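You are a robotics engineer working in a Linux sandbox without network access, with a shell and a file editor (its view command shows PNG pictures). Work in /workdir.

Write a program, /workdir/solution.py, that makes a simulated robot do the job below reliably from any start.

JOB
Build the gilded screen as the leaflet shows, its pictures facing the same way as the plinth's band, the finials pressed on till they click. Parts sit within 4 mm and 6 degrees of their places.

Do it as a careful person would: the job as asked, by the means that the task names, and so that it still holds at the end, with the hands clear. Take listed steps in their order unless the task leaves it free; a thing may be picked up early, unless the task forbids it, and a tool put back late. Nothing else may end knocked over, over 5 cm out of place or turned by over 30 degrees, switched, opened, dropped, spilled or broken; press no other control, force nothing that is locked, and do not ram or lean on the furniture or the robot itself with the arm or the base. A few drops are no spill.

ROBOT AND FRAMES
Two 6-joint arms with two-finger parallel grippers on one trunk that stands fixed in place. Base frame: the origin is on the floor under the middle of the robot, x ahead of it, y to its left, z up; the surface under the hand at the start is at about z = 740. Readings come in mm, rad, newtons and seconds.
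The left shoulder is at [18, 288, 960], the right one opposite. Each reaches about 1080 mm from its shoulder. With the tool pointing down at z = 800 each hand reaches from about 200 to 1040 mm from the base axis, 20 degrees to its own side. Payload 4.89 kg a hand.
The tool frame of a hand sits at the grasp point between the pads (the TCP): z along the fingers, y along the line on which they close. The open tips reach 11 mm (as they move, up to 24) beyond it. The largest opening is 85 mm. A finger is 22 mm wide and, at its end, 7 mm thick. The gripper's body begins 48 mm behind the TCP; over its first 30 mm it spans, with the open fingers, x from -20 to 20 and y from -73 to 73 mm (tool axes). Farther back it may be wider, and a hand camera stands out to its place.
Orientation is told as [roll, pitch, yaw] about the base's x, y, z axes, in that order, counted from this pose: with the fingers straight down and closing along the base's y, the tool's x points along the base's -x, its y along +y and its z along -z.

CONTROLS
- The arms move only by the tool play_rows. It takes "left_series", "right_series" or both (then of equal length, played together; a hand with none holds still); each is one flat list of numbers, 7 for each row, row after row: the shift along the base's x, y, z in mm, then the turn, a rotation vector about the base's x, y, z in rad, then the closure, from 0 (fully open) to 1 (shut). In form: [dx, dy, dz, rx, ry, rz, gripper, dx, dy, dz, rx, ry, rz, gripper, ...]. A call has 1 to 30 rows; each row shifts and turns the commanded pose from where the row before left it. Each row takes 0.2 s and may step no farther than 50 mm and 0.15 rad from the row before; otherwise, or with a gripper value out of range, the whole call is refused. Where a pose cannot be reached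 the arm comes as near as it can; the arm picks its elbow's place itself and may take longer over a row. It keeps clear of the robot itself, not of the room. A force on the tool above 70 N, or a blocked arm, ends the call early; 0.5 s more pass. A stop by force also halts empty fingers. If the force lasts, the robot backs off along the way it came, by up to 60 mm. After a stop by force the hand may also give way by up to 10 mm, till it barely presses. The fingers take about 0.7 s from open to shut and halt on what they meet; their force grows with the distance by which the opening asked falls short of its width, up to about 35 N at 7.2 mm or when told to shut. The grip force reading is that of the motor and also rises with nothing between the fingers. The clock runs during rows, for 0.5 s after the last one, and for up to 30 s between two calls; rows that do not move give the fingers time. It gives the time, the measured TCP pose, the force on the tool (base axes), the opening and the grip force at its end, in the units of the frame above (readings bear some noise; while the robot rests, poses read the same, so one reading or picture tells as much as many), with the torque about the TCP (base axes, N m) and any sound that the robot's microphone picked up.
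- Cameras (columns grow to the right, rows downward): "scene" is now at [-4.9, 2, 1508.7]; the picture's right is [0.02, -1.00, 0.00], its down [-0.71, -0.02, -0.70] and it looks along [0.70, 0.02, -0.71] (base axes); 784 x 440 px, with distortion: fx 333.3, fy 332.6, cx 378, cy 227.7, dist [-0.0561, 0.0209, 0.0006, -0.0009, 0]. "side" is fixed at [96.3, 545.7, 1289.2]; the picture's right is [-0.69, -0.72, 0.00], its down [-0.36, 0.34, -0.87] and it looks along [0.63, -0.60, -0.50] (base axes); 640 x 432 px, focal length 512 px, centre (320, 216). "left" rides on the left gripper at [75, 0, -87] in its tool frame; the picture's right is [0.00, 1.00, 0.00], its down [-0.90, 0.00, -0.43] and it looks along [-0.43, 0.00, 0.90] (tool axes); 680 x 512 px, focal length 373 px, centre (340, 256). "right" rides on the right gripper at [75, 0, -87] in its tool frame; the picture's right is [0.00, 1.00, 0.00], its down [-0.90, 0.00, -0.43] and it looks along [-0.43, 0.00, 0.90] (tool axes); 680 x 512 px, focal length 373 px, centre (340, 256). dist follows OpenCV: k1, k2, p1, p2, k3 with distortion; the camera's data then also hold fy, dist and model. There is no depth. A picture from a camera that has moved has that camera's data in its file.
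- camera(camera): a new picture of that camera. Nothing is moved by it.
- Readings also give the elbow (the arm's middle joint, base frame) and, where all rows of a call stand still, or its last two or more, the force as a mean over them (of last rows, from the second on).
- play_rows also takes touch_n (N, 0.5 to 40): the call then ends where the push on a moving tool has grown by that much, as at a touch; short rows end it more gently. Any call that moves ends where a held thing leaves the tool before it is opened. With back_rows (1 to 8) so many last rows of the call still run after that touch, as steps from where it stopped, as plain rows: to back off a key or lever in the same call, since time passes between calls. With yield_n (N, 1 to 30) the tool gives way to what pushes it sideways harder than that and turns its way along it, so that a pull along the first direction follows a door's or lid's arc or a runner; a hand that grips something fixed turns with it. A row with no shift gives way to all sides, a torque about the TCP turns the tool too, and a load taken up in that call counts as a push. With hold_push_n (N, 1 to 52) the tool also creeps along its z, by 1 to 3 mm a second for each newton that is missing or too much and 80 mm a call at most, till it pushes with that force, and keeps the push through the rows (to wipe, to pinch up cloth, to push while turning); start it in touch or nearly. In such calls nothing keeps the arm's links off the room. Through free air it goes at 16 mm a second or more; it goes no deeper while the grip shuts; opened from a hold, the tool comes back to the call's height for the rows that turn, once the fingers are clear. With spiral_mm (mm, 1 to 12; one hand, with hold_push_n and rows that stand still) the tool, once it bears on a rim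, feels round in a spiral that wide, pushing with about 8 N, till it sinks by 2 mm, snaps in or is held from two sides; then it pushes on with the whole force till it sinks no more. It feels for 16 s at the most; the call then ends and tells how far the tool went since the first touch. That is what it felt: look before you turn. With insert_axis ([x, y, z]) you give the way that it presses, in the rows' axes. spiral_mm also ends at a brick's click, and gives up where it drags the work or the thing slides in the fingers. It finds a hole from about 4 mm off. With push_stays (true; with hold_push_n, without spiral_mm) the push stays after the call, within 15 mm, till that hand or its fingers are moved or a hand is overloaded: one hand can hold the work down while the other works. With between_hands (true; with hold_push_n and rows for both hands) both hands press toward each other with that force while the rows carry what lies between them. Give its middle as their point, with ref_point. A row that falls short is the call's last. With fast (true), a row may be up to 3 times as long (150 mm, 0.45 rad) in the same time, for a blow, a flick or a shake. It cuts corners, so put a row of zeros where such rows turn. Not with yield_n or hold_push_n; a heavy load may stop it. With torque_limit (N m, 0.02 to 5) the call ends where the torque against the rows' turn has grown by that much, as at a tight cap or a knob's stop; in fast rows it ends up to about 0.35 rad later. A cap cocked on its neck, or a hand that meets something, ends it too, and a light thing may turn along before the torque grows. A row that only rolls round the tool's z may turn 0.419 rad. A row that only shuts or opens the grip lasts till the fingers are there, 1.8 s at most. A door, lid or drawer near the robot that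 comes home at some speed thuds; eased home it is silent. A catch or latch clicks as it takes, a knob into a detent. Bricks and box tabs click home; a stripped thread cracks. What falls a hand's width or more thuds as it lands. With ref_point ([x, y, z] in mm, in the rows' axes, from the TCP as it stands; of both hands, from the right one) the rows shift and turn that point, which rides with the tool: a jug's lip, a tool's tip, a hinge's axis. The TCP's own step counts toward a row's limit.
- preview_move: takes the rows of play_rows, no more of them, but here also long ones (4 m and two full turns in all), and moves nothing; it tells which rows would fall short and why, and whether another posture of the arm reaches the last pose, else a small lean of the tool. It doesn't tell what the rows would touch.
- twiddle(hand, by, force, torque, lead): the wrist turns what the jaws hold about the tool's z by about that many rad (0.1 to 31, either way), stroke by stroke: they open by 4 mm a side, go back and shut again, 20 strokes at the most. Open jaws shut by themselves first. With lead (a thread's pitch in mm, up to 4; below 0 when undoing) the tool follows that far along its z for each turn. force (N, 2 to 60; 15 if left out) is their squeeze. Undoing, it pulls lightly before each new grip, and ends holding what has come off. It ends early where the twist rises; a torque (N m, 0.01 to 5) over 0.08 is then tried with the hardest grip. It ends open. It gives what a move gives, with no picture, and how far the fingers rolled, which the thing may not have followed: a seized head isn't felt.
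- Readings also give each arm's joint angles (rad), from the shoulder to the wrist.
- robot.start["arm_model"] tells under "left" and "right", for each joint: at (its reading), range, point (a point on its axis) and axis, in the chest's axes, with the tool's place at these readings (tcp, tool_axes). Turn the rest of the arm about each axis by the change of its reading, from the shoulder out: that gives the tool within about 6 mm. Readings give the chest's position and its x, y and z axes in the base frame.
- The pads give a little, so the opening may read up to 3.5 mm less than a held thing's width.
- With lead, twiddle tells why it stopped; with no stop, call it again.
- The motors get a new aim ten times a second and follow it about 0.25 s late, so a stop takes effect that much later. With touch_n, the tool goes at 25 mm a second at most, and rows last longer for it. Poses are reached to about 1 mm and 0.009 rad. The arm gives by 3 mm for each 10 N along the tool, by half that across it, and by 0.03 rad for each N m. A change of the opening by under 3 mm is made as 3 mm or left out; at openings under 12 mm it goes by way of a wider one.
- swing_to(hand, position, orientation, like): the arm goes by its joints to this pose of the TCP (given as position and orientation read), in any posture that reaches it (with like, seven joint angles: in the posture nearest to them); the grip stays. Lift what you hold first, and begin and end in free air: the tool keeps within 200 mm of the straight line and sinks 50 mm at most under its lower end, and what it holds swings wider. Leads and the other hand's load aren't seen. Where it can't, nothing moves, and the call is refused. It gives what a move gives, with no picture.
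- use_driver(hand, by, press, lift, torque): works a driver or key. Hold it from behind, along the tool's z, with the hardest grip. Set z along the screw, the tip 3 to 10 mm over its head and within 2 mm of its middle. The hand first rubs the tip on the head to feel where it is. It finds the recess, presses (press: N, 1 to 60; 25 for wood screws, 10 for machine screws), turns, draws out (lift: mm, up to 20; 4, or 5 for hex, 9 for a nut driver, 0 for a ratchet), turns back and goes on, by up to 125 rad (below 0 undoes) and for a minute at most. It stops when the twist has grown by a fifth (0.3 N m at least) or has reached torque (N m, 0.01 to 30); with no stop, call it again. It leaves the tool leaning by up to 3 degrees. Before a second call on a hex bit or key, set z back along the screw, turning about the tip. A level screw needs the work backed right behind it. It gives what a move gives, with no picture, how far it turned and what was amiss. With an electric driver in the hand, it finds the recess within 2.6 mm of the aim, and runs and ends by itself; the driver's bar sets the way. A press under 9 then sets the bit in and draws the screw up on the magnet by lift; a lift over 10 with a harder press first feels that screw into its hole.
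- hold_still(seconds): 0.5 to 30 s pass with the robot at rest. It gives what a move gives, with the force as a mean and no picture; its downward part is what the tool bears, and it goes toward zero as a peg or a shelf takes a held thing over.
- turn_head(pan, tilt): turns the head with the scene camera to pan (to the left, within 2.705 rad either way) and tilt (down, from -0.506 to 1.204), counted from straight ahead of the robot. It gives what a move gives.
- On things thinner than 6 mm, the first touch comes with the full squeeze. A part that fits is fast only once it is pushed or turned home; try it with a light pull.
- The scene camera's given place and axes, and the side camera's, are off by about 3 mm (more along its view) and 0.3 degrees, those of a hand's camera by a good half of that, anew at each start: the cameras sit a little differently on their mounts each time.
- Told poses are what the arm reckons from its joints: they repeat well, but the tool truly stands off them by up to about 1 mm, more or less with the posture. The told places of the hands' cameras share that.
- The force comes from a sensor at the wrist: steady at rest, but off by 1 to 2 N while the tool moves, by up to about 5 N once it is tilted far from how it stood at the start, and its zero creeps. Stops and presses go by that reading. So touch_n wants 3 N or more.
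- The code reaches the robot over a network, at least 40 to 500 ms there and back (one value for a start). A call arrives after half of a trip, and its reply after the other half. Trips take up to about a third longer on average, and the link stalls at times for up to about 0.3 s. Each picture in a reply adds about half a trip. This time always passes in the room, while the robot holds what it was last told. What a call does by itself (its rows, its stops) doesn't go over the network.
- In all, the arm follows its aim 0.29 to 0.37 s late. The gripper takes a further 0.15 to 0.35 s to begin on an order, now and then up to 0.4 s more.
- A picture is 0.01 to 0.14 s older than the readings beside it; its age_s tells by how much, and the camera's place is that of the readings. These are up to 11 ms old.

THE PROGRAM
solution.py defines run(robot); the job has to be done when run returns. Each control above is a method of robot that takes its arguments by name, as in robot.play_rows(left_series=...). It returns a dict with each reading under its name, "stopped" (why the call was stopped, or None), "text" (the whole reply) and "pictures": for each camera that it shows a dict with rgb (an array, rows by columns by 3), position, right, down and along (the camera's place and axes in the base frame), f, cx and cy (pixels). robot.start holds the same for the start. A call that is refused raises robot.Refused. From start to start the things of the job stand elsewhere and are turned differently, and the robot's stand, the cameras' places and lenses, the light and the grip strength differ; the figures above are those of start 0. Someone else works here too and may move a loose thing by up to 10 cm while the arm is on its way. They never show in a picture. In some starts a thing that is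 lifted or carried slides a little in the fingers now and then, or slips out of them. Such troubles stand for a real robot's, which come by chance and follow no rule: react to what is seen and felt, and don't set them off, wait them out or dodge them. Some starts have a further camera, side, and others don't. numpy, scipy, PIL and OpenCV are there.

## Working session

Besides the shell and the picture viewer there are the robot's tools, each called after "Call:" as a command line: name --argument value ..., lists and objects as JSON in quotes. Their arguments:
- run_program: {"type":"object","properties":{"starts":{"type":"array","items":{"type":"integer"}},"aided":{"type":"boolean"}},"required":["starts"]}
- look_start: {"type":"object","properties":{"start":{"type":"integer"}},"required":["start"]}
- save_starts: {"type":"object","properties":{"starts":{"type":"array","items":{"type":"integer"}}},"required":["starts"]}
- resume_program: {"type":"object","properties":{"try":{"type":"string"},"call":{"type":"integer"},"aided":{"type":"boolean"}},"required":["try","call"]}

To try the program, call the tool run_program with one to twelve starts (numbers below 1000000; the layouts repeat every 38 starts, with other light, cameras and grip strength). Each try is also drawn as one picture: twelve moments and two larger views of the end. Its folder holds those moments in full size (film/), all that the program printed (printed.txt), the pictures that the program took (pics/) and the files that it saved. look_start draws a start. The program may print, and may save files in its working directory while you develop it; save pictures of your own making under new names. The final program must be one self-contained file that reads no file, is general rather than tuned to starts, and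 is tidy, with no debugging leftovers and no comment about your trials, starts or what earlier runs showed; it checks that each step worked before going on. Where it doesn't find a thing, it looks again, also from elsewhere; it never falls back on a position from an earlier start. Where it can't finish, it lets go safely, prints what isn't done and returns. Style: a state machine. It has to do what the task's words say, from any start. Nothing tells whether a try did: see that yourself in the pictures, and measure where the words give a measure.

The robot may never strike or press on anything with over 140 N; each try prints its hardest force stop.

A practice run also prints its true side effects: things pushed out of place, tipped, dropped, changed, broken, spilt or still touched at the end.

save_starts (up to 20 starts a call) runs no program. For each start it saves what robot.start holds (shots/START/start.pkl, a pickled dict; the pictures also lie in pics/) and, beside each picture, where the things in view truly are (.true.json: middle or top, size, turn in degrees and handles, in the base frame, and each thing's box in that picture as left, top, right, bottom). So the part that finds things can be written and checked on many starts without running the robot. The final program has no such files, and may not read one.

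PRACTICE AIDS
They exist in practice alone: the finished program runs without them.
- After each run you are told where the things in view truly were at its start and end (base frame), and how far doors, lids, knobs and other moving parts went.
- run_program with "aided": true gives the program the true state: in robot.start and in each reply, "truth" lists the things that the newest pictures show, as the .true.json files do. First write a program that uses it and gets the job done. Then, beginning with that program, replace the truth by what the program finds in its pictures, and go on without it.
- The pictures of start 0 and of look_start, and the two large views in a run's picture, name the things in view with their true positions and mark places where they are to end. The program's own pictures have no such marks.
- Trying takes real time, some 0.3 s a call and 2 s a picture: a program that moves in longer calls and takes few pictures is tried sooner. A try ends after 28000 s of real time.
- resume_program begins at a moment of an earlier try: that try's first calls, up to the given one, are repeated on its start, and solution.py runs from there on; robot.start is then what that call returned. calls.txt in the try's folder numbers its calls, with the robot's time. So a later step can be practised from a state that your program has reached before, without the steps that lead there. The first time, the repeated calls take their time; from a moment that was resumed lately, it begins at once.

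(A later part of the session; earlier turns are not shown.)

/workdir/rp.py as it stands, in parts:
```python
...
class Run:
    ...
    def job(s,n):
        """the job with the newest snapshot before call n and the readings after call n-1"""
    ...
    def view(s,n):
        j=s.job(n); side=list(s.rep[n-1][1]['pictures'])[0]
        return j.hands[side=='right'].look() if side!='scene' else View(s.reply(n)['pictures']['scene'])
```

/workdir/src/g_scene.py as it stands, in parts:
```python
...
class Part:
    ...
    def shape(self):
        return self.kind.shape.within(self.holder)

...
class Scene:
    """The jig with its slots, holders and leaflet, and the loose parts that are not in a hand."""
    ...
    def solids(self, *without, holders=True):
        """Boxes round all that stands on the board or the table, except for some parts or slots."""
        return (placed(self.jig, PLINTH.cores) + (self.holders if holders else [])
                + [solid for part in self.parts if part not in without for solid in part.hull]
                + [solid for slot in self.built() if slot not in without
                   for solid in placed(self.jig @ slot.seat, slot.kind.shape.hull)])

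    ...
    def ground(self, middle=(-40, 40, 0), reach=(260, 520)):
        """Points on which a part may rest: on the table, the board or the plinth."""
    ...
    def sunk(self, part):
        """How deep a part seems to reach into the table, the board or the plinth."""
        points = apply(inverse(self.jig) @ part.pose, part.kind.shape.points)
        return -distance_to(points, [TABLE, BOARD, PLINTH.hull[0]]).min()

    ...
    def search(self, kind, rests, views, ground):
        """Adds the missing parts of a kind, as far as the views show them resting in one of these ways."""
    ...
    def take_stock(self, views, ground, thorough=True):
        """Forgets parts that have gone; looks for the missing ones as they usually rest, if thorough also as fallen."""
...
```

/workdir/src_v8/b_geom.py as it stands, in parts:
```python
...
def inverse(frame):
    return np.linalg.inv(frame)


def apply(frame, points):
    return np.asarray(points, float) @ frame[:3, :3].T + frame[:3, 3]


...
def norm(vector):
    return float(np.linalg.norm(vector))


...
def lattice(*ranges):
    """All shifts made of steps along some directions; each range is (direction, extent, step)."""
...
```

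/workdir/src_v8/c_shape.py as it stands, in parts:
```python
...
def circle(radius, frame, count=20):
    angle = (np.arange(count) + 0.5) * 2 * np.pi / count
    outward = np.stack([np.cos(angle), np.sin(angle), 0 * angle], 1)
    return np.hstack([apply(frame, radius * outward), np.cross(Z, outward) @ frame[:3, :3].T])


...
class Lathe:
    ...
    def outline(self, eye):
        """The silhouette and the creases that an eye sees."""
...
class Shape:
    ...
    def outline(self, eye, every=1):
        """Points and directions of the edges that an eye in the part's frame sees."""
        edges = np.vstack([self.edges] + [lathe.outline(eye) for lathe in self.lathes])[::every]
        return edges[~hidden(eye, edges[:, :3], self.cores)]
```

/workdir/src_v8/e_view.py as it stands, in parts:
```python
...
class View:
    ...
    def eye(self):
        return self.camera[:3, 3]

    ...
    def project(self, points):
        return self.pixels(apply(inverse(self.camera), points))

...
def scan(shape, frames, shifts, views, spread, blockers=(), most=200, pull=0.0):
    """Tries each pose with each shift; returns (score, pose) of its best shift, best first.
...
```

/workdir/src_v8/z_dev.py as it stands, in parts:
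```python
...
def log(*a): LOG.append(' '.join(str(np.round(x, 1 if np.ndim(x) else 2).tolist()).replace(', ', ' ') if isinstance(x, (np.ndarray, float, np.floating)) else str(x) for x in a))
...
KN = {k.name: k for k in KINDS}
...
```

```bash
cd /workdir && cat t88.py; echo ------; cat t86.py; echo ------; cat rp.py; echo -----; cat build.py; echo ----; cat src/z_dev.py
```

```text
"""redo all first searches of some runs; print where the result differs"""
from rp import *
import re
half=int(sys.argv[1]); names=[f[5:-8] for f in sorted(glob.glob('runs/0*/log.txt')) if f[5:8] in sys.argv[2:]][half::2]
for name in names:
  L=open(f'runs/{name}/log.txt').read(); r=None
  for m in re.finditer(r'^SEARCH call (\d+) .*?\n(.*?)^(?=[A-Z_]+ call)',L,re.S|re.M):
    r=r or Run(name); calls=list(map(int,re.findall(r'#(\d+) camera',m[2])))
    kn,lost=re.findall(r'plan (.*?) -?\d.*? from (\[.*?\])',L[:m.start()])[-1]; kind=KN[kn]; lost=np.array(list(map(float,lost[1:-1].split())))
    j=r.job(calls[0]); s=j.scene; views=[r.view(c) for c in calls]; mine=[p for p in s.parts if p.kind is kind]
    if not mine: continue
    s.parts.remove(min(mine,key=lambda p:norm(apply(inverse(s.jig),p.centre)-lost)))
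    A=sum(np.eye(3)-np.outer(d,d) for d in [v.camera[:3,2] for v in views]); mid=np.linalg.lstsq(A,sum((np.eye(3)-np.outer(v.camera[:3,2],v.camera[:3,2]))@v.eye for v in views),rcond=None)[0]
    old=list(s.parts); s.take_stock(views,s.ground(apply(inverse(s.jig),mid),(170,170)))
    new=[(p.kind.name,apply(inverse(s.jig),p.centre).round(),round(p.quality,2),bool(p.holder)) for p in s.parts if p not in old]
    was={k:eval(v) for k,v in re.findall(r'search (.*?) (?:True|False|) (\[.*\]) \d+s',m[2])}
    diff=[n for n in new if not any(norm(n[1]-np.array(c))<8 for c,q in was.get(n[0],[]))]
    gone=[(k,c,q) for k,v in was.items() for c,q in v if not any(p.kind.name==k and norm(apply(inverse(s.jig),p.centre)-c)<10 for p in s.parts)]
    print(name[:3],name[9:],m[1],kn,'same' if not diff and not gone else f'NEW {diff} GONE {gone}'.replace('np.float64','').replace('array',''),flush=True)
------
"""t86.py RUN kind first last : redo the first search after a call"""
from rp import *
import re
for spec in sys.argv[1:]:
    name,kn,a=spec.split(':'); kind=[k for k in KINDS if k.name.startswith(kn)][0]; r=Run(name); L=open(r.dir+'/log.txt').read()
    m=re.search(r'^SEARCH call %s .*?\n(.*?)^[A-Z_]+ call'%a,L,re.S|re.M); calls=list(map(int,re.findall(r'#(\d+) camera',m[1])))
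    j=r.job(calls[0]); s=j.scene; views=[r.view(c) for c in calls]
    lost=re.findall(r'plan .*? from (\[.*?\])',L[:m.start()])[-1]; lost=np.array(list(map(float,lost[1:-1].split())))
    s.parts.remove(min((p for p in s.parts if p.kind is kind),key=lambda p:norm(apply(inverse(s.jig),p.centre)-lost)))
    A=sum(np.eye(3)-np.outer(d,d) for d in [v.camera[:3,2] for v in views]); mid=np.linalg.solve(A,sum((np.eye(3)-np.outer(v.camera[:3,2],v.camera[:3,2]))@v.eye for v in views))
    old=list(s.parts); t=time.time(); s.take_stock(views,s.ground(apply(inverse(s.jig),mid),(170,170))); print(spec,'%.0fs'%(time.time()-t),'missing',s.missing(kind))
    for p in s.parts:
        if p not in old:
            print('  ',p.kind.name,p.centre.round(),'x',p.pose[:3,0].round(2),'z',p.pose[:3,2].round(2),round(p.quality,2),'holder' if p.holder else '')
            if p.kind is kind:
                t=time.time(); slot=[x for x in s.next_slots() if x.kind is kind][0]
                for sq in (0,SQUEEZE):
                    plan=best_plan([[Planner(j.hands,s,p,slot,sq)]])
                    if plan: break
                print('   plan',plan and (round(plan.cost,1),[l.hand.side for l in plan.legs],plan.twin is not None),'%.0fs'%(time.time()-t))
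------
"""offline access to a recorded run"""
from dv import *
STOP_AT=99; RESUME=None
exec(compile(open('/workdir/src/z_dev.py').read(),'z_dev.py','exec'))
class Run:
    def __init__(s,name):
        s.dir=glob.glob(f'/workdir/runs/{name}*')[0] if not os.path.isdir(f'/workdir/runs/{name}') else f'/workdir/runs/{name}'
        s.R=pickle.load(open(s.dir+'/rec.pkl','rb')); s.rep=s.R['replies']
        files=[f for f in sorted(glob.glob(s.dir+'/pics/*.png'),key=lambda f:int(os.path.basename(f).split('_')[0])) if not os.path.basename(f).startswith('000_')]
        cams=[i+1 for i,(n,r) in enumerate(s.rep) if n=='camera']; s.files=dict(zip(cams,files[-len(cams):]))
    def reply(s,n):
        name,r=s.rep[n-1]; r=copy.deepcopy(r)
        if name=='camera':
            for p in r['pictures'].values(): p['rgb']=cv2.imread(s.files[n])[:,:,::-1].copy()
        return r
    def job(s,n):
        """the job with the newest snapshot before call n and the readings after call n-1"""
        class Rob:
            start=dict(s.R['start']); Refused=ZeroDivisionError
            def __getattr__(r,name):
                def call(**k):
                    r.n+=1; assert s.rep[r.n-1][0]==name,(r.n,name,s.rep[r.n-1][0]); return s.reply(r.n)
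                return call
        rob=Rob(); rob.n=n-1; j=Job(rob); ks=[k for k in s.R['snaps'] if k<n]
        if ks: restore(j,s.R['snaps'][max(ks)])
        for name,r in s.rep[:n-1]:
            if name!='refused': j.link.readings.update(r)
        return j
    def view(s,n):
        j=s.job(n); side=list(s.rep[n-1][1]['pictures'])[0]
        return j.hands[side=='right'].look() if side!='scene' else View(s.reply(n)['pictures']['scene'])
-----
"""build.py final | dev [stop=N] [resume=RUN:CALL] [exp=file]"""
import sys,glob,pickle,base64
src=''.join(open(f).read() for f in sorted(glob.glob('/workdir/src/[a-y]_*.py')))
if sys.argv[1]=='dev':
    o=dict(a.split('=') for a in sys.argv[2:]); res=None
    if 'resume' in o:
        r,c=o['resume'].split(':'); res=base64.b64encode(pickle.dumps(pickle.load(open(f'/workdir/runs/{r}/rec.pkl','rb'))['snaps'][int(c)])).decode()
    src+=f"\nSTOP_AT={o.get('stop',99)}\nRESUME={res!r}\n"+open('/workdir/src/z_dev.py').read()
    if 'exp' in o: src+='\n'+open(o['exp']).read()
open('/workdir/solution.py','w').write(src); compile(src,'solution.py','exec')
----


# ---- development layer: log, snapshots, recorder
import pickle, time, base64, traceback, sys
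LOG = []
def log(*a): LOG.append(' '.join(str(np.round(x, 1 if np.ndim(x) else 2).tolist()).replace(', ', ' ') if isinstance(x, (np.ndarray, float, np.floating)) else str(x) for x in a))
def rel(a, b):
    d = inverse(a) @ b
    return np.r_[d[:3, 3], np.degrees(Rotation.from_matrix(d[:3, :3]).as_rotvec())]
class Recorder:
    def __init__(self, robot):
        self.robot, self.start, self.Refused, self.replies, self.n, self.now = robot, robot.start, robot.Refused, [], 0, 0
    def __getattr__(self, name):
        def call(**kw):
            self.n += 1
            try: r = getattr(self.robot, name)(**kw)
            except self.Refused as e:
                self.replies.append(('refused', str(e))); log('   #%d REFUSED' % self.n, name, e); raise
            rec = dict(r)
            if rec.get('pictures'): rec['pictures'] = {k: {a: b for a, b in p.items() if a != 'rgb'} for k, p in rec['pictures'].items()}
            self.replies.append((name, rec)); self.now = r.get('time_s', self.now)
            if name == 'play_rows':
                side = 'left' if 'left_series' in kw else 'right'; rows = np.reshape(kw[side + '_series'], (-1, 7))
                extra = {k: v for k, v in kw.items() if 'series' not in k}
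                log('   #%d' % self.n, side[0], len(rows), 'rows', rows[:, :3].sum(0), extra or '', '->', np.array(r[side + '_position']), 'F', np.array(r[side + '_wrist_force']), 'w', r[side + '_width'], (r['stopped'] or '').replace('the force on the tool changed by as much as was asked', 'touch').split('; the commanded pose')[0],
                    {k: r[k] for k in r if 'sound' in k or 'heard' in k} or '')
            else: log('   #%d' % self.n, name, kw)
            return r
        return call
KN = {k.name: k for k in KINDS}
def snapshot(job):
    s = job.scene
    return dict(jig=s.jig, holders=s.holders, leaflet=s.leaflet, parts=[(p.kind.name, p.pose, p.holder, p.quality) for p in s.parts],
                filled=[[x.filled for x in st] for st in s.steps], hands=[(h.correction, h.neutral, h.asked) for h in job.hands], surveys=job.surveys,
                model=job.link.readings['arm_model'], readings={k: v for k, v in job.link.readings.items() if k not in ('pictures', 'truth')})
def restore(job, d):
    s = job.scene = Scene(d['jig']); s.holders, s.leaflet = d['holders'], d['leaflet']
    s.parts = [Part(KN[n], *a) for n, *a in d['parts']]
    for st, f in zip(s.steps, d['filled']):
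        for x, y in zip(st, f):
            x.filled = y
            if y: job.finished[x] = Plan(0, Part(x.kind, s.jig @ x.seat), x, [Leg(job.hands[0], x.kind.grasps[0], 40)], UPRIGHT, 0)
    for h in job.hands: h.grip = np.eye(4)
    for h, (c, n, a) in zip(job.hands, d['hands']): h.correction, h.neutral, h.asked = c, n, a
    job.surveys = d['surveys']
def traced(cls, name, after):
    f = getattr(cls, name)
    def g(self, *a, **k):
        before = copy.copy(a[0].pose) if name == 'follow' else None
        t = time.process_time(); r = f(self, *a, **k); after(self, a, r, before, time.process_time() - t); return r
    setattr(cls, name, g)
traced(Scene, 'follow', lambda s, a, r, b, t: log('  follow', a[0].kind.name, r, 'q', a[0].quality, rel(b, a[0].pose)))
traced(Scene, 'measure', lambda s, a, r, b, t: log('  measure', len(a[0]), 'q', r[2], 'off', min((rel(r[1] @ w, r[0]) * np.r_[np.diag(w)[:3], np.diag(w)[:3]].round() for w in (a[1].kind.twins if a[1].kind is not FINIAL else [UPRIGHT])), key=lambda d: np.abs(d[3:]).sum()) if a[1].kind is not FINIAL else np.r_[r[0][:3, 3] - r[1][:3, 3], np.degrees(r[0][:2, 2])], 'moved', rel(a[2], r[0]), 'anchor', rel(s.jig @ a[1].seat, r[1])[:2], 'jig', rel(np.eye(4), s.jig)[[0, 1, 2, 5]], '%.0fs' % t))
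_lo = lock_on
def lock_on(v, b):
    c = v.camera; r = _lo(v, b)
    if not r or norm((v.camera - c)[:3, 3]) > 3.5: log('  lock', r, (v.camera - c)[:3, 3])
    return r
traced(Scene, 'search', lambda s, a, r, b, t: log('  search', a[0].name, a[1][0].fallen if a[1] else '', [(apply(inverse(s.jig), p.centre).round().tolist(), round(float(p.quality), 2)) for p in s.parts if p.kind is a[0]], '%.0fs' % t))
_bp = best_polish
def best_polish(*a):
    r = _bp(*a)
    if not a[3]: log('  inhand q', r[1], rel(a[1], r[0]))
    return r
_ps = paint_share
def paint_share(*a, **k):
    r = _ps(*a, **k)
    if sys._getframe(1).f_code.co_name in ('height_over_seat', 'follow'): log('  paint', float(r))
    return r
_fp = find_plinth
def find_plinth(v):
    r = _fp(v); log('  plinth', r[1], r[0][:3, 3] if r[0] is not None else ''); return r
class Stop(Exception): pass
def run(robot):
    rec = Recorder(robot); snaps = {}; t0 = time.time()
    if RESUME:
        d = pickle.loads(base64.b64decode(RESUME)); rec.start = dict(d['readings'], **robot.start)
    job = Job(rec); said = []
    if RESUME: restore(job, d)
    if 'before' in globals(): before(job)
    def wrap(state):
        f = getattr(job, state.name.lower())
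        def g():
            log(state.name, 'call', rec.n, 't', rec.now, 'real', round(time.time() - t0))
            if state is State.CHOOSE:
                snaps[rec.n] = copy.deepcopy(snapshot(job))
                if len(job.scene.built()) >= STOP_AT: raise Stop
            try: r = f()
            except Trouble as e:
                log('  TROUBLE', e); said.append(state.name[:3] + ':' + (job.plan.slot.kind.name[:4] if job.plan else '')); raise
            if state in (State.CHOOSE, State.REPLAN) and job.plan and r in (State.APPROACH, State.CARRY, State.HAND_OVER):
                p = job.plan; log('  plan', p.slot.kind.name, p.slot.seat[1, 3], 'cost', p.cost, 'sink', p.sink, 'from', apply(inverse(job.scene.jig), p.part.centre), [(l.hand.side, l.grasp.width, l.opening, l.grasp.tool[:3, 3].round(1).tolist(), l.grasp.tool[:3, 2].round(2).tolist()) for l in p.legs])
            return r
        setattr(job, state.name.lower(), g)
    for state in State:
        if state is not State.DONE: wrap(state)
    global print
    say = print; print = lambda *a: log('  PRINT', *a)
    try:
        job.run(State.CHOOSE if RESUME else State.PREPARE)
    except Stop:
        if 'experiment' in globals():
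            try: experiment(job)
            except Exception: log(traceback.format_exc()); said.append('EXC')
    except Exception:
        log(traceback.format_exc()); said.append('EXC')
    print = say
    open('log.txt', 'w').write('\n'.join(LOG) + '\n'); pickle.dump(dict(snaps=snaps, replies=rec.replies, start={k: v for k, v in rec.start.items()}, resume=RESUME), open('rec.pkl', 'wb'))
    say('built', len(job.scene.built()) if job.scene else 0, 'calls', rec.n, 't', round(rec.now), 'real', round(time.time() - t0), 'cpu', round(time.process_time()), 'MB', __import__('resource').getrusage(0).ru_maxrss // 1024, *said[:12])
```

```bash
cd /workdir && cat src/e_view.py
```

```text
# ------------------------------------------------------------------ pictures

BINS = 12
SPREADS = (0, 1, 2, 3, 5)
CONTRAST = np.float32([1.2, 1.2, 1.0])
NEUTRAL = (0.08, 0.08, 4.8)

# Each paint by its gold, red and light, counted from those of the bare board.
PAINTS = {
    'gilt': lambda gold, red, light: (gold > 0.16) & (red > -0.22) & (red < 0.45),
    'pale': lambda gold, red, light: (gold > 0.05) & (red > -0.12) & (red < 0.16),
    'shiny': lambda gold, red, light: ((gold > 0.16) | (gold > 0.04) & (light > 0.2)) & (abs(red) < 0.3),
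    'dark': lambda gold, red, light: (gold < -0.05) & (gold > -0.3) & (red > -0.06) & (light < 0.2),
    'green': lambda gold, red, light: (gold > 0.15) & (red < -0.2),
    'ruby': lambda gold, red, light: red > 0.25,
    'red': lambda gold, red, light: (gold < -0.15) & (red > 0.45),
    'blue': lambda gold, red, light: (gold < -0.17) & (red < 0.02)}


def sample(image, pixels):
    """Reads an image between its pixels; the last axis of pixels holds column and row."""
    flat = pixels.reshape(-1, 2).astype(np.float32) - 0.5
    rows = len(flat) // 1024 + 1
    grid = np.resize(flat, (rows, 1024, 2))
    values = cv2.remap(image, grid, None, cv2.INTER_LINEAR, borderMode=cv2.BORDER_REPLICATE)
    return values.reshape(rows * 1024, -1)[:len(flat)].reshape(pixels.shape[:-1] + image.shape[2:])


class View:
    """One picture with its camera's pose and the boxes that stand in its way."""

    def __init__(self, picture, correction=np.eye(4), fingers=(), blockers=(), neutral=NEUTRAL):
        axes = np.stack([picture[name] for name in ('right', 'down', 'along')], 1)
        self.told = pose(picture['position'], Rotation.from_matrix(axes).as_matrix())
        self.camera, self.doubt = self.told @ correction, np.array([2, 2, 2, 0.004, 0.004, 0.005])
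        self.focal = np.float32([picture['f'], picture.get('fy', picture['f'])])
        self.centre = np.float32([picture['cx'], picture['cy']])
        self.distortion = picture.get('dist')
        self.blockers = list(blockers)
        rgb = picture['rgb'].astype(np.float32)
        self.size = np.array(rgb.shape[1::-1])
        light = np.log(cv2.GaussianBlur(rgb.mean(2), (0, 0), 0.7) + 25)
        red, green, blue = cv2.split(np.log(cv2.GaussianBlur(rgb, (0, 0), 1.0) + 10))
        self.tint = cv2.merge([green - blue - 0.9 * (red - green), red - green, light])
        self.neutral = neutral
        self.strengths = {}
        self.fingers = self.depths(fingers)

    def depths(self, boxes):
        """For every second pixel: how deep in the picture the nearest of the boxes lies."""
        grid = np.stack(np.meshgrid(*(np.arange(1, size + 1, 2) for size in self.size)), -1)
        rays = np.dstack([(grid - self.centre) / self.focal, np.ones(grid.shape[:2])]).astype(np.float32)
        depth = np.full(grid.shape[:2], np.inf, np.float32)
        for middle, half in boxes:
            camera = (inverse(middle) @ self.camera).astype(np.float32)
            ray = rays @ camera[:3, :3].T + 1e-9
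            low, high = (-half - camera[:3, 3]) / ray, (half - camera[:3, 3]) / ray
            enter, leave = np.minimum(low, high).max(2), np.maximum(low, high).min(2)
            depth = np.where((0 < enter) & (enter < leave), np.minimum(depth, np.float32(enter + 0.3)), depth)
        return depth

    @property
    def eye(self):
        return self.camera[:3, 3]

    def lens(self, right, down, along):
        """The column and row at which a point appears, from its place in the camera's frame."""
        scale = 1 / np.maximum(along, 1)
        if self.distortion is not None:
            square = np.minimum((right ** 2 + down ** 2) * scale ** 2, 4)
            scale = scale * (1 + self.distortion[0] * square + self.distortion[1] * square ** 2)
        return right * scale * self.focal[0] + self.centre[0], down * scale * self.focal[1] + self.centre[1]

    def pixels(self, points):
        return np.stack(self.lens(*points.T), 1)

    def project(self, points):
        return self.pixels(apply(inverse(self.camera), points))

    def inside(self, pixels, border=4):
        return ((pixels > border) & (pixels < self.size - border)).all(-1)

    def sees(self, points, blockers=()):
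        local = apply(inverse(self.camera), points)
        pixels = self.pixels(local)
        seen = (local[:, 2] > 20) & self.inside(pixels)
        columns, rows = pixels[seen].astype(int).T
        seen[seen] = local[seen, 2] < self.fingers[rows // 2, columns // 2]
        seen[seen] = ~hidden(self.eye, points[seen], self.blockers + list(blockers))
        return seen

    def shows(self, paint, points):
        """Which of the points appear in this paint."""
        return PAINTS[paint](*(sample(self.tint, self.project(points)) - self.neutral).T)

    def outline(self, shape, frame, blockers=(), every=1):
        """The visible edge points of a part, in its own frame, and their normals in the picture."""
        edges = shape.outline(apply(inverse(frame), self.eye), every)
        edges = edges[self.sees(apply(frame, edges[:, :3]), blockers)]
        points = apply(frame, edges[:, :3])
        run = self.project(points + edges[:, 3:] @ frame[:3, :3].T) - self.project(points)
        length = np.linalg.norm(run, axis=1)
        keep = length * np.linalg.norm(points - self.eye, axis=1) > 0.2 * self.focal[0]
        return edges[keep, :3], (run[:, ::-1] * (1, -1))[keep] / length[keep, None]

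    def strength(self, spread):
        """For each direction and pixel: how clearly an edge lies within spread pixels (0 to 255).

        A map for a wide spread has half as many rows and columns.
        """
        if spread not in self.strengths:
            dx = cv2.Sobel(self.tint * CONTRAST, cv2.CV_32F, 1, 0, scale=1 / 8)
            dy = cv2.Sobel(self.tint * CONTRAST, cv2.CV_32F, 0, 1, scale=1 / 8)
            xx, xy, yy = (cv2.GaussianBlur(v.sum(2), (0, 0), 0.6) for v in (dx * dx, dx * dy, dy * dy))
            maps = []
            for angle in np.arange(BINS) * np.pi / BINS:
                cos, sin = np.float32(np.cos(angle)), np.float32(np.sin(angle))
                across = np.maximum(cos * cos * xx + 2 * cos * sin * xy + sin * sin * yy, 0)
                edge = np.maximum(np.sqrt(across) - 1.5 * np.sqrt(np.abs(xx + yy - across)), 0) ** 2
                edge = edge / (edge + 0.035 ** 2)
                if spread:
                    edge = cv2.GaussianBlur(cv2.dilate(edge, np.ones((2 * spread + 1,) * 2)),
                                            (0, 0), 0.6 * spread)
                if spread > 1:
                    edge = cv2.resize(edge, None, fx=0.5, fy=0.5, interpolation=cv2.INTER_AREA)
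                maps.append(np.pad(np.uint8(255 * edge[1:-1, 1:-1]), 1))
            self.strengths[spread] = np.stack(maps)
        return self.strengths[spread]

    def score(self, points, normals, shifts, spread):
        """For each shift of some edge points: how many of them lie within spread mm of an edge."""
        if not len(points):
            return np.zeros(len(shifts))
        local = np.float32(apply(inverse(self.camera), points).T)
        pixels = spread * self.focal[0] / local[2].mean()
        strength = self.strength(min(SPREADS, key=lambda size: abs(size - pixels)))
        bins = np.round(np.arctan2(normals[:, 1], normals[:, 0]) * BINS / np.pi).astype(np.int32) % BINS
        seen = self.lens(*(local[:, None] + np.float32(shifts @ self.camera[:3, :3]).T[..., None]))
        _, height, width = strength.shape
        columns, rows = (np.clip(place * np.float32(width / self.size[0]), 0, size - 1).astype(np.int32)
                         for place, size in zip(seen, (width, height)))
        return strength.take((bins * height + rows) * width + columns).sum(1, np.int32) / 255

    def nearest_edges(self, pixels, normals, reach):
        """Along each normal: the offset to the likeliest edge, and how clear it is (0 to 1)."""
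        offsets = np.arange(-reach - 1.5, reach + 1.6, 0.5)
        spots = pixels[:, None] + offsets[None, :, None] * normals[:, None]
        along = (normals[:, ::-1] * (1, -1))[:, None]
        profile = sum(sample(self.tint, spots + side * along) for side in (-1, 0, 1)) * CONTRAST / 3
        slope = np.linalg.norm(profile[:, 4:] - profile[:, :-4], axis=2) / 2
        left, middle, right = slope[:, :-2], slope[:, 1:-1], slope[:, 2:]
        offsets = offsets[3:-3]
        clear = middle ** 2 / (middle ** 2 + 0.03 ** 2) * ((middle >= left) & (middle > right))
        best = (clear * np.exp(-0.5 * (offsets / reach) ** 2)).argmax(1)
        rows = np.arange(len(best))
        bend = np.minimum((left - 2 * middle + right)[rows, best], -1e-6)
        fine = np.clip(0.25 * (left - right)[rows, best] / bend, -0.25, 0.25)
        return offsets[best] + fine, clear[rows, best]


def nudge(change):
    """A small pose from a shift and a rotation vector."""
    return pose(change[:3], change[3:])


def adjust(terms, sigma, reaches):
    """Least squares on edges, near zero by sigma.

    Each term is (view, shape, blockers, relative), where relative(unknowns) is the pose of the
    shape in the frame of the view's camera. Returns the unknowns and each term's matched and
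    expected number of edge points.
    """
    sigma = np.asarray(sigma, float)
    unknowns = np.zeros(len(sigma))
    for reach in reaches:
        rows, misses, weights, matches = [], [], [], []
        for view, shape, blockers, relative in terms:
            frame = relative(unknowns)
            points, normals = view.outline(shape, view.camera @ frame, blockers)
            if not len(points):
                matches.append((0.0, 0))
                continue
            pixels = view.pixels(apply(frame, points))
            miss, clear = view.nearest_edges(pixels, normals, reach)
            moved = [view.pixels(apply(relative(unknowns + step), points))
                     for step in np.diag(sigma * 1e-3)]
            rows.append(((np.array(moved) - pixels) * normals).sum(2).T * 1e3)
            misses.append(miss)
            weights.append(clear)
            matches.append((float((clear * np.exp(-0.5 * (miss / 0.8) ** 2)).sum()), len(points)))
        if rows:
            rows, misses, weights = np.vstack(rows), np.concatenate(misses), np.concatenate(weights)
            step = np.zeros(len(sigma))
            for _ in range(4):
                robust = weights / (1 + ((misses - rows @ step) / (0.4 * reach)) ** 2) ** 2 * 2 / reach
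                normal = (rows.T * robust) @ rows + np.eye(len(sigma))
                step = np.linalg.solve(normal, (rows.T * robust) @ misses - unknowns / sigma)
            unknowns = unknowns + step * sigma
    return unknowns, np.array(matches)


def refine(shape, frame, views, sigma, blockers=(), axes=np.eye(4), centre=(0, 0, 0),
           reaches=(3, 3, 2, 2, 1.5, 1.5)):
    """Fits a part's pose to pictures; returns the pose and the share of its edges that match.

    sigma bounds the shifts along and turns about the given axes (the base's by default).
    """
    pivot = pose(apply(frame, centre), axes[:3, :3])
    rest = inverse(pivot) @ frame
    terms = [(view, shape, in_sight(view.eye, pivot[:3, 3], shape.reach, blockers),
              lambda change, seen=inverse(view.camera) @ pivot: seen @ nudge(change) @ rest)
             for view in views]
    change, matches = adjust(terms, sigma, reaches)
    return pivot @ nudge(change) @ rest, matches[:, 0].sum() / (matches[:, 1].sum() + 5)


def scan(shape, frames, shifts, views, spread, blockers=(), most=200, pull=0.0):
    """Tries each pose with each shift; returns (score, pose) of its best shift, best first.

    Each mm of shift costs pull, which settles what the pictures leave open.
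    """
    found, traced = [], None
    in_way = [in_sight(view.eye, frames[0][:3, 3], shape.reach, blockers) for view in views]
    for frame in frames:
        if traced is None or np.abs(frame - traced)[:3, :3].max() > 0.17:
            traced, outlines = frame, [view.outline(shape, frame, solids, 1 + len(shape.edges) // most)
                                       for view, solids in zip(views, in_way)]
        total = sum(view.score(apply(frame, points), normals, shifts, spread)
                    for view, (points, normals) in zip(views, outlines))
        total = total / (5 + sum(len(points) for points, _ in outlines)) - pull * np.linalg.norm(shifts, axis=1)
        found.append((total.max(), shifted(frame, shifts[total.argmax()])))
    return sorted(found, key=lambda entry: -entry[0])
```

```bash
cd /workdir && cat > t89.py <<'EOF'
"""t89.py RUN:kind:call : list all candidate fits of a search, and draw the winner"""
from rp import *
import re
name,kn,a=sys.argv[1].split(':'); r=Run(name); L=open(r.dir+'/log.txt').read()
m=re.search(r'^SEARCH call %s .*?\n(.*?)^[A-Z_]+ call'%a,L,re.S|re.M); calls=list(map(int,re.findall(r'#(\d+) camera',m[1])))
print(re.findall(r'  search.*',m[1]))
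j=r.job(calls[0]); s=j.scene; views=[r.view(c) for c in calls]
k0,lost=re.findall(r'plan (.*?) -?\d.*? from (\[.*?\])',L[:m.start()])[-1]; lost=np.array(list(map(float,lost[1:-1].split())))
s.parts.remove(min((p for p in s.parts if p.kind is KN[k0]),key=lambda p:norm(apply(inverse(s.jig),p.centre)-lost)))
A=sum(np.eye(3)-np.outer(d,d) for d in [v.camera[:3,2] for v in views]); mid=np.linalg.solve(A,sum((np.eye(3)-np.outer(v.camera[:3,2],v.camera[:3,2]))@v.eye for v in views))
print('lost',k0,lost,'mid',apply(inverse(s.jig),mid).round())
old=list(s.parts)
import dv, builtins
G=Scene.search.__globals__
ps=G['paint_share']
def paint_share2(kind,frame,near,solids,unseen=1):
    v=ps(kind,frame,near,solids,unseen)
    f=sys._getframe(1)
    if f.f_code.co_name=='search' and kind.name.startswith(kn):
        part,rest=f.f_locals['part'],f.f_locals['rest']
        n=[len(w.outline(part.shape,part.pose,solids)[0]) for w in near]
        print('  cand rest',kind.rests.index(rest),apply(inverse(s.jig),part.centre).round(),'q %.2f paint %.2f'%(part.quality,v),'pts',n,'of',len(part.shape.outline(apply(inverse(part.pose),near[0].eye))),'sunk %.1f'%s.sunk(part),'rough %.2f'%scan(part.shape, [part.pose], lattice(), near, 2, solids)[0][0])
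    return v
for g in (globals(),dv.__dict__): g['paint_share']=paint_share2
s.take_stock(views,s.ground(apply(inverse(s.jig),mid),(170,170)))
new=[p for p in s.parts if p not in old]
print('gone',[(p.kind.name,apply(inverse(s.jig),p.centre).round()) for p in old if p not in s.parts])
ims=[]
for c,v in zip(calls,views):
    im=cv2.imread(r.files[c])
    for p in new:
        pts,_=v.outline(p.shape,p.pose,s.solids(p,holders=False))
        for x,y in v.project(apply(p.pose,pts)): cv2.circle(im,(int(x),int(y)),1,(0,0,255),-1)
    ims.append(im)
while len(ims)<4: ims.append(0*ims[0])
cv2.imwrite('v/o.png',np.vstack([np.hstack(ims[:2]),np.hstack(ims[2:4])]))
for p in new: print(p.kind.name,apply(inverse(s.jig),p.centre).round(),round(p.quality,2),bool(p.holder))
EOF
cat dv.py; OMP_NUM_THREADS=1 python t89.py 023_start123:crest:335
```

```text
"""dev helpers: load the sources, draw overlays"""
import pickle,glob,json,os,sys,time
for f in sorted(glob.glob('/workdir/src/[a-y]_*.py')): exec(compile(open(f).read(),f,'exec'))
from mont import mont
_vi=View.__init__
def _v(s,p,*a,**k): _vi(s,p,*a,**k); s.rgb=p['rgb']
View.__init__=_v
def pic(path):
    if path.endswith('.pkl'):
        r=pickle.load(open(path,'rb')); return r['pictures'][list(r['pictures'])[0]]
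    p=json.load(open(path[:-4]+'.json')); p['rgb']=cv2.imread(path)[:,:,::-1].copy(); return p
def overlay(view,items,s=3,crop=True,gamma=0.7,pad=25,blockers=()):
    im=(np.power(view.rgb[:,:,::-1]/255.,gamma)*255).astype(np.uint8)
    im=cv2.resize(im,None,fx=s,fy=s,interpolation=cv2.INTER_CUBIC); allp=[]
    for sh,fr in items:
        pts,n=view.outline(sh,fr,blockers); px=view.project(apply(fr,pts)); allp.append(px)
        for u in px: cv2.circle(im,(int((u[0]*s-.5)*16),int((u[1]*s-.5)*16)),14,(255,255,0),-1,cv2.LINE_AA,4)
    allp=np.vstack(allp)
    if crop and len(allp):
        a=np.maximum(allp.min(0)-pad,0)*s; b=(allp.max(0)+pad)*s
        im=im[int(a[1]):int(b[1]),int(a[0]):int(b[0])]
    return im
import dev
def rp(v): return dict(position=v.eye,right=v.camera[:3,0],down=v.camera[:3,1],along=v.camera[:3,2],f=v.focal[0],cx=340,cy=256,rgb=v.rgb)
def toolpose(r,side): return pose(r[side+'_position'],Rotation.from_euler('xyz',r[side+'_orientation']).as_matrix()@np.diag([-1.,1,-1]))
def rct(v,F,o,u,w,ru,rv,s,gamma=0.6,grid=10): return dev.rect(rp(v),apply(F,o),F[:3,:3]@u,F[:3,:3]@w,ru,rv,s,gamma,grid)
['  search crest False [([-73.0, -348.0, 13.0], 0.4)] 0s', '  search rail False [([-127.0, -200.0, -22.0], 0.46)] 3s']
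lost rail [116.5 269.2 -23. ] mid [-128. -151.  -82.]
  cand rest 0 [  33. -258.   13.] q 0.30 paint 0.78 pts [166, 185, 177] of 202 sunk -4.4 rough 0.55
  cand rest 0 [  33. -241.   14.] q 0.28 paint 0.78 pts [171, 182, 190] of 205 sunk -4.8 rough 0.51
  cand rest 1 [  39. -257.    8.] q 0.29 paint 1.00 pts [91, 122] of 221 sunk 0.8 rough 0.53
  cand rest 1 [  40. -232.    7.] q 0.29 paint 0.00 pts [150, 164, 126] of 238 sunk 1.9 rough 0.51
  cand rest 1 [  43. -237.    8.] q 0.38 paint 1.00 pts [71, 35, 51] of 238 sunk 0.3 rough 0.67
  cand rest 3 [ 20. -62.  25.] q 0.79 paint 1.00 pts [47] of 185 sunk 0.0 rough 0.77
  cand rest 3 [ 20. -66.  28.] q 0.70 paint 1.00 pts [25, 46] of 247 sunk -3.2 rough 0.74
gone [('crest', array([ -72., -347.,   12.]))]
crest [ 20. -62.  25.] 0.79 False
rail [-127. -200.  -22.] 0.46 False
```

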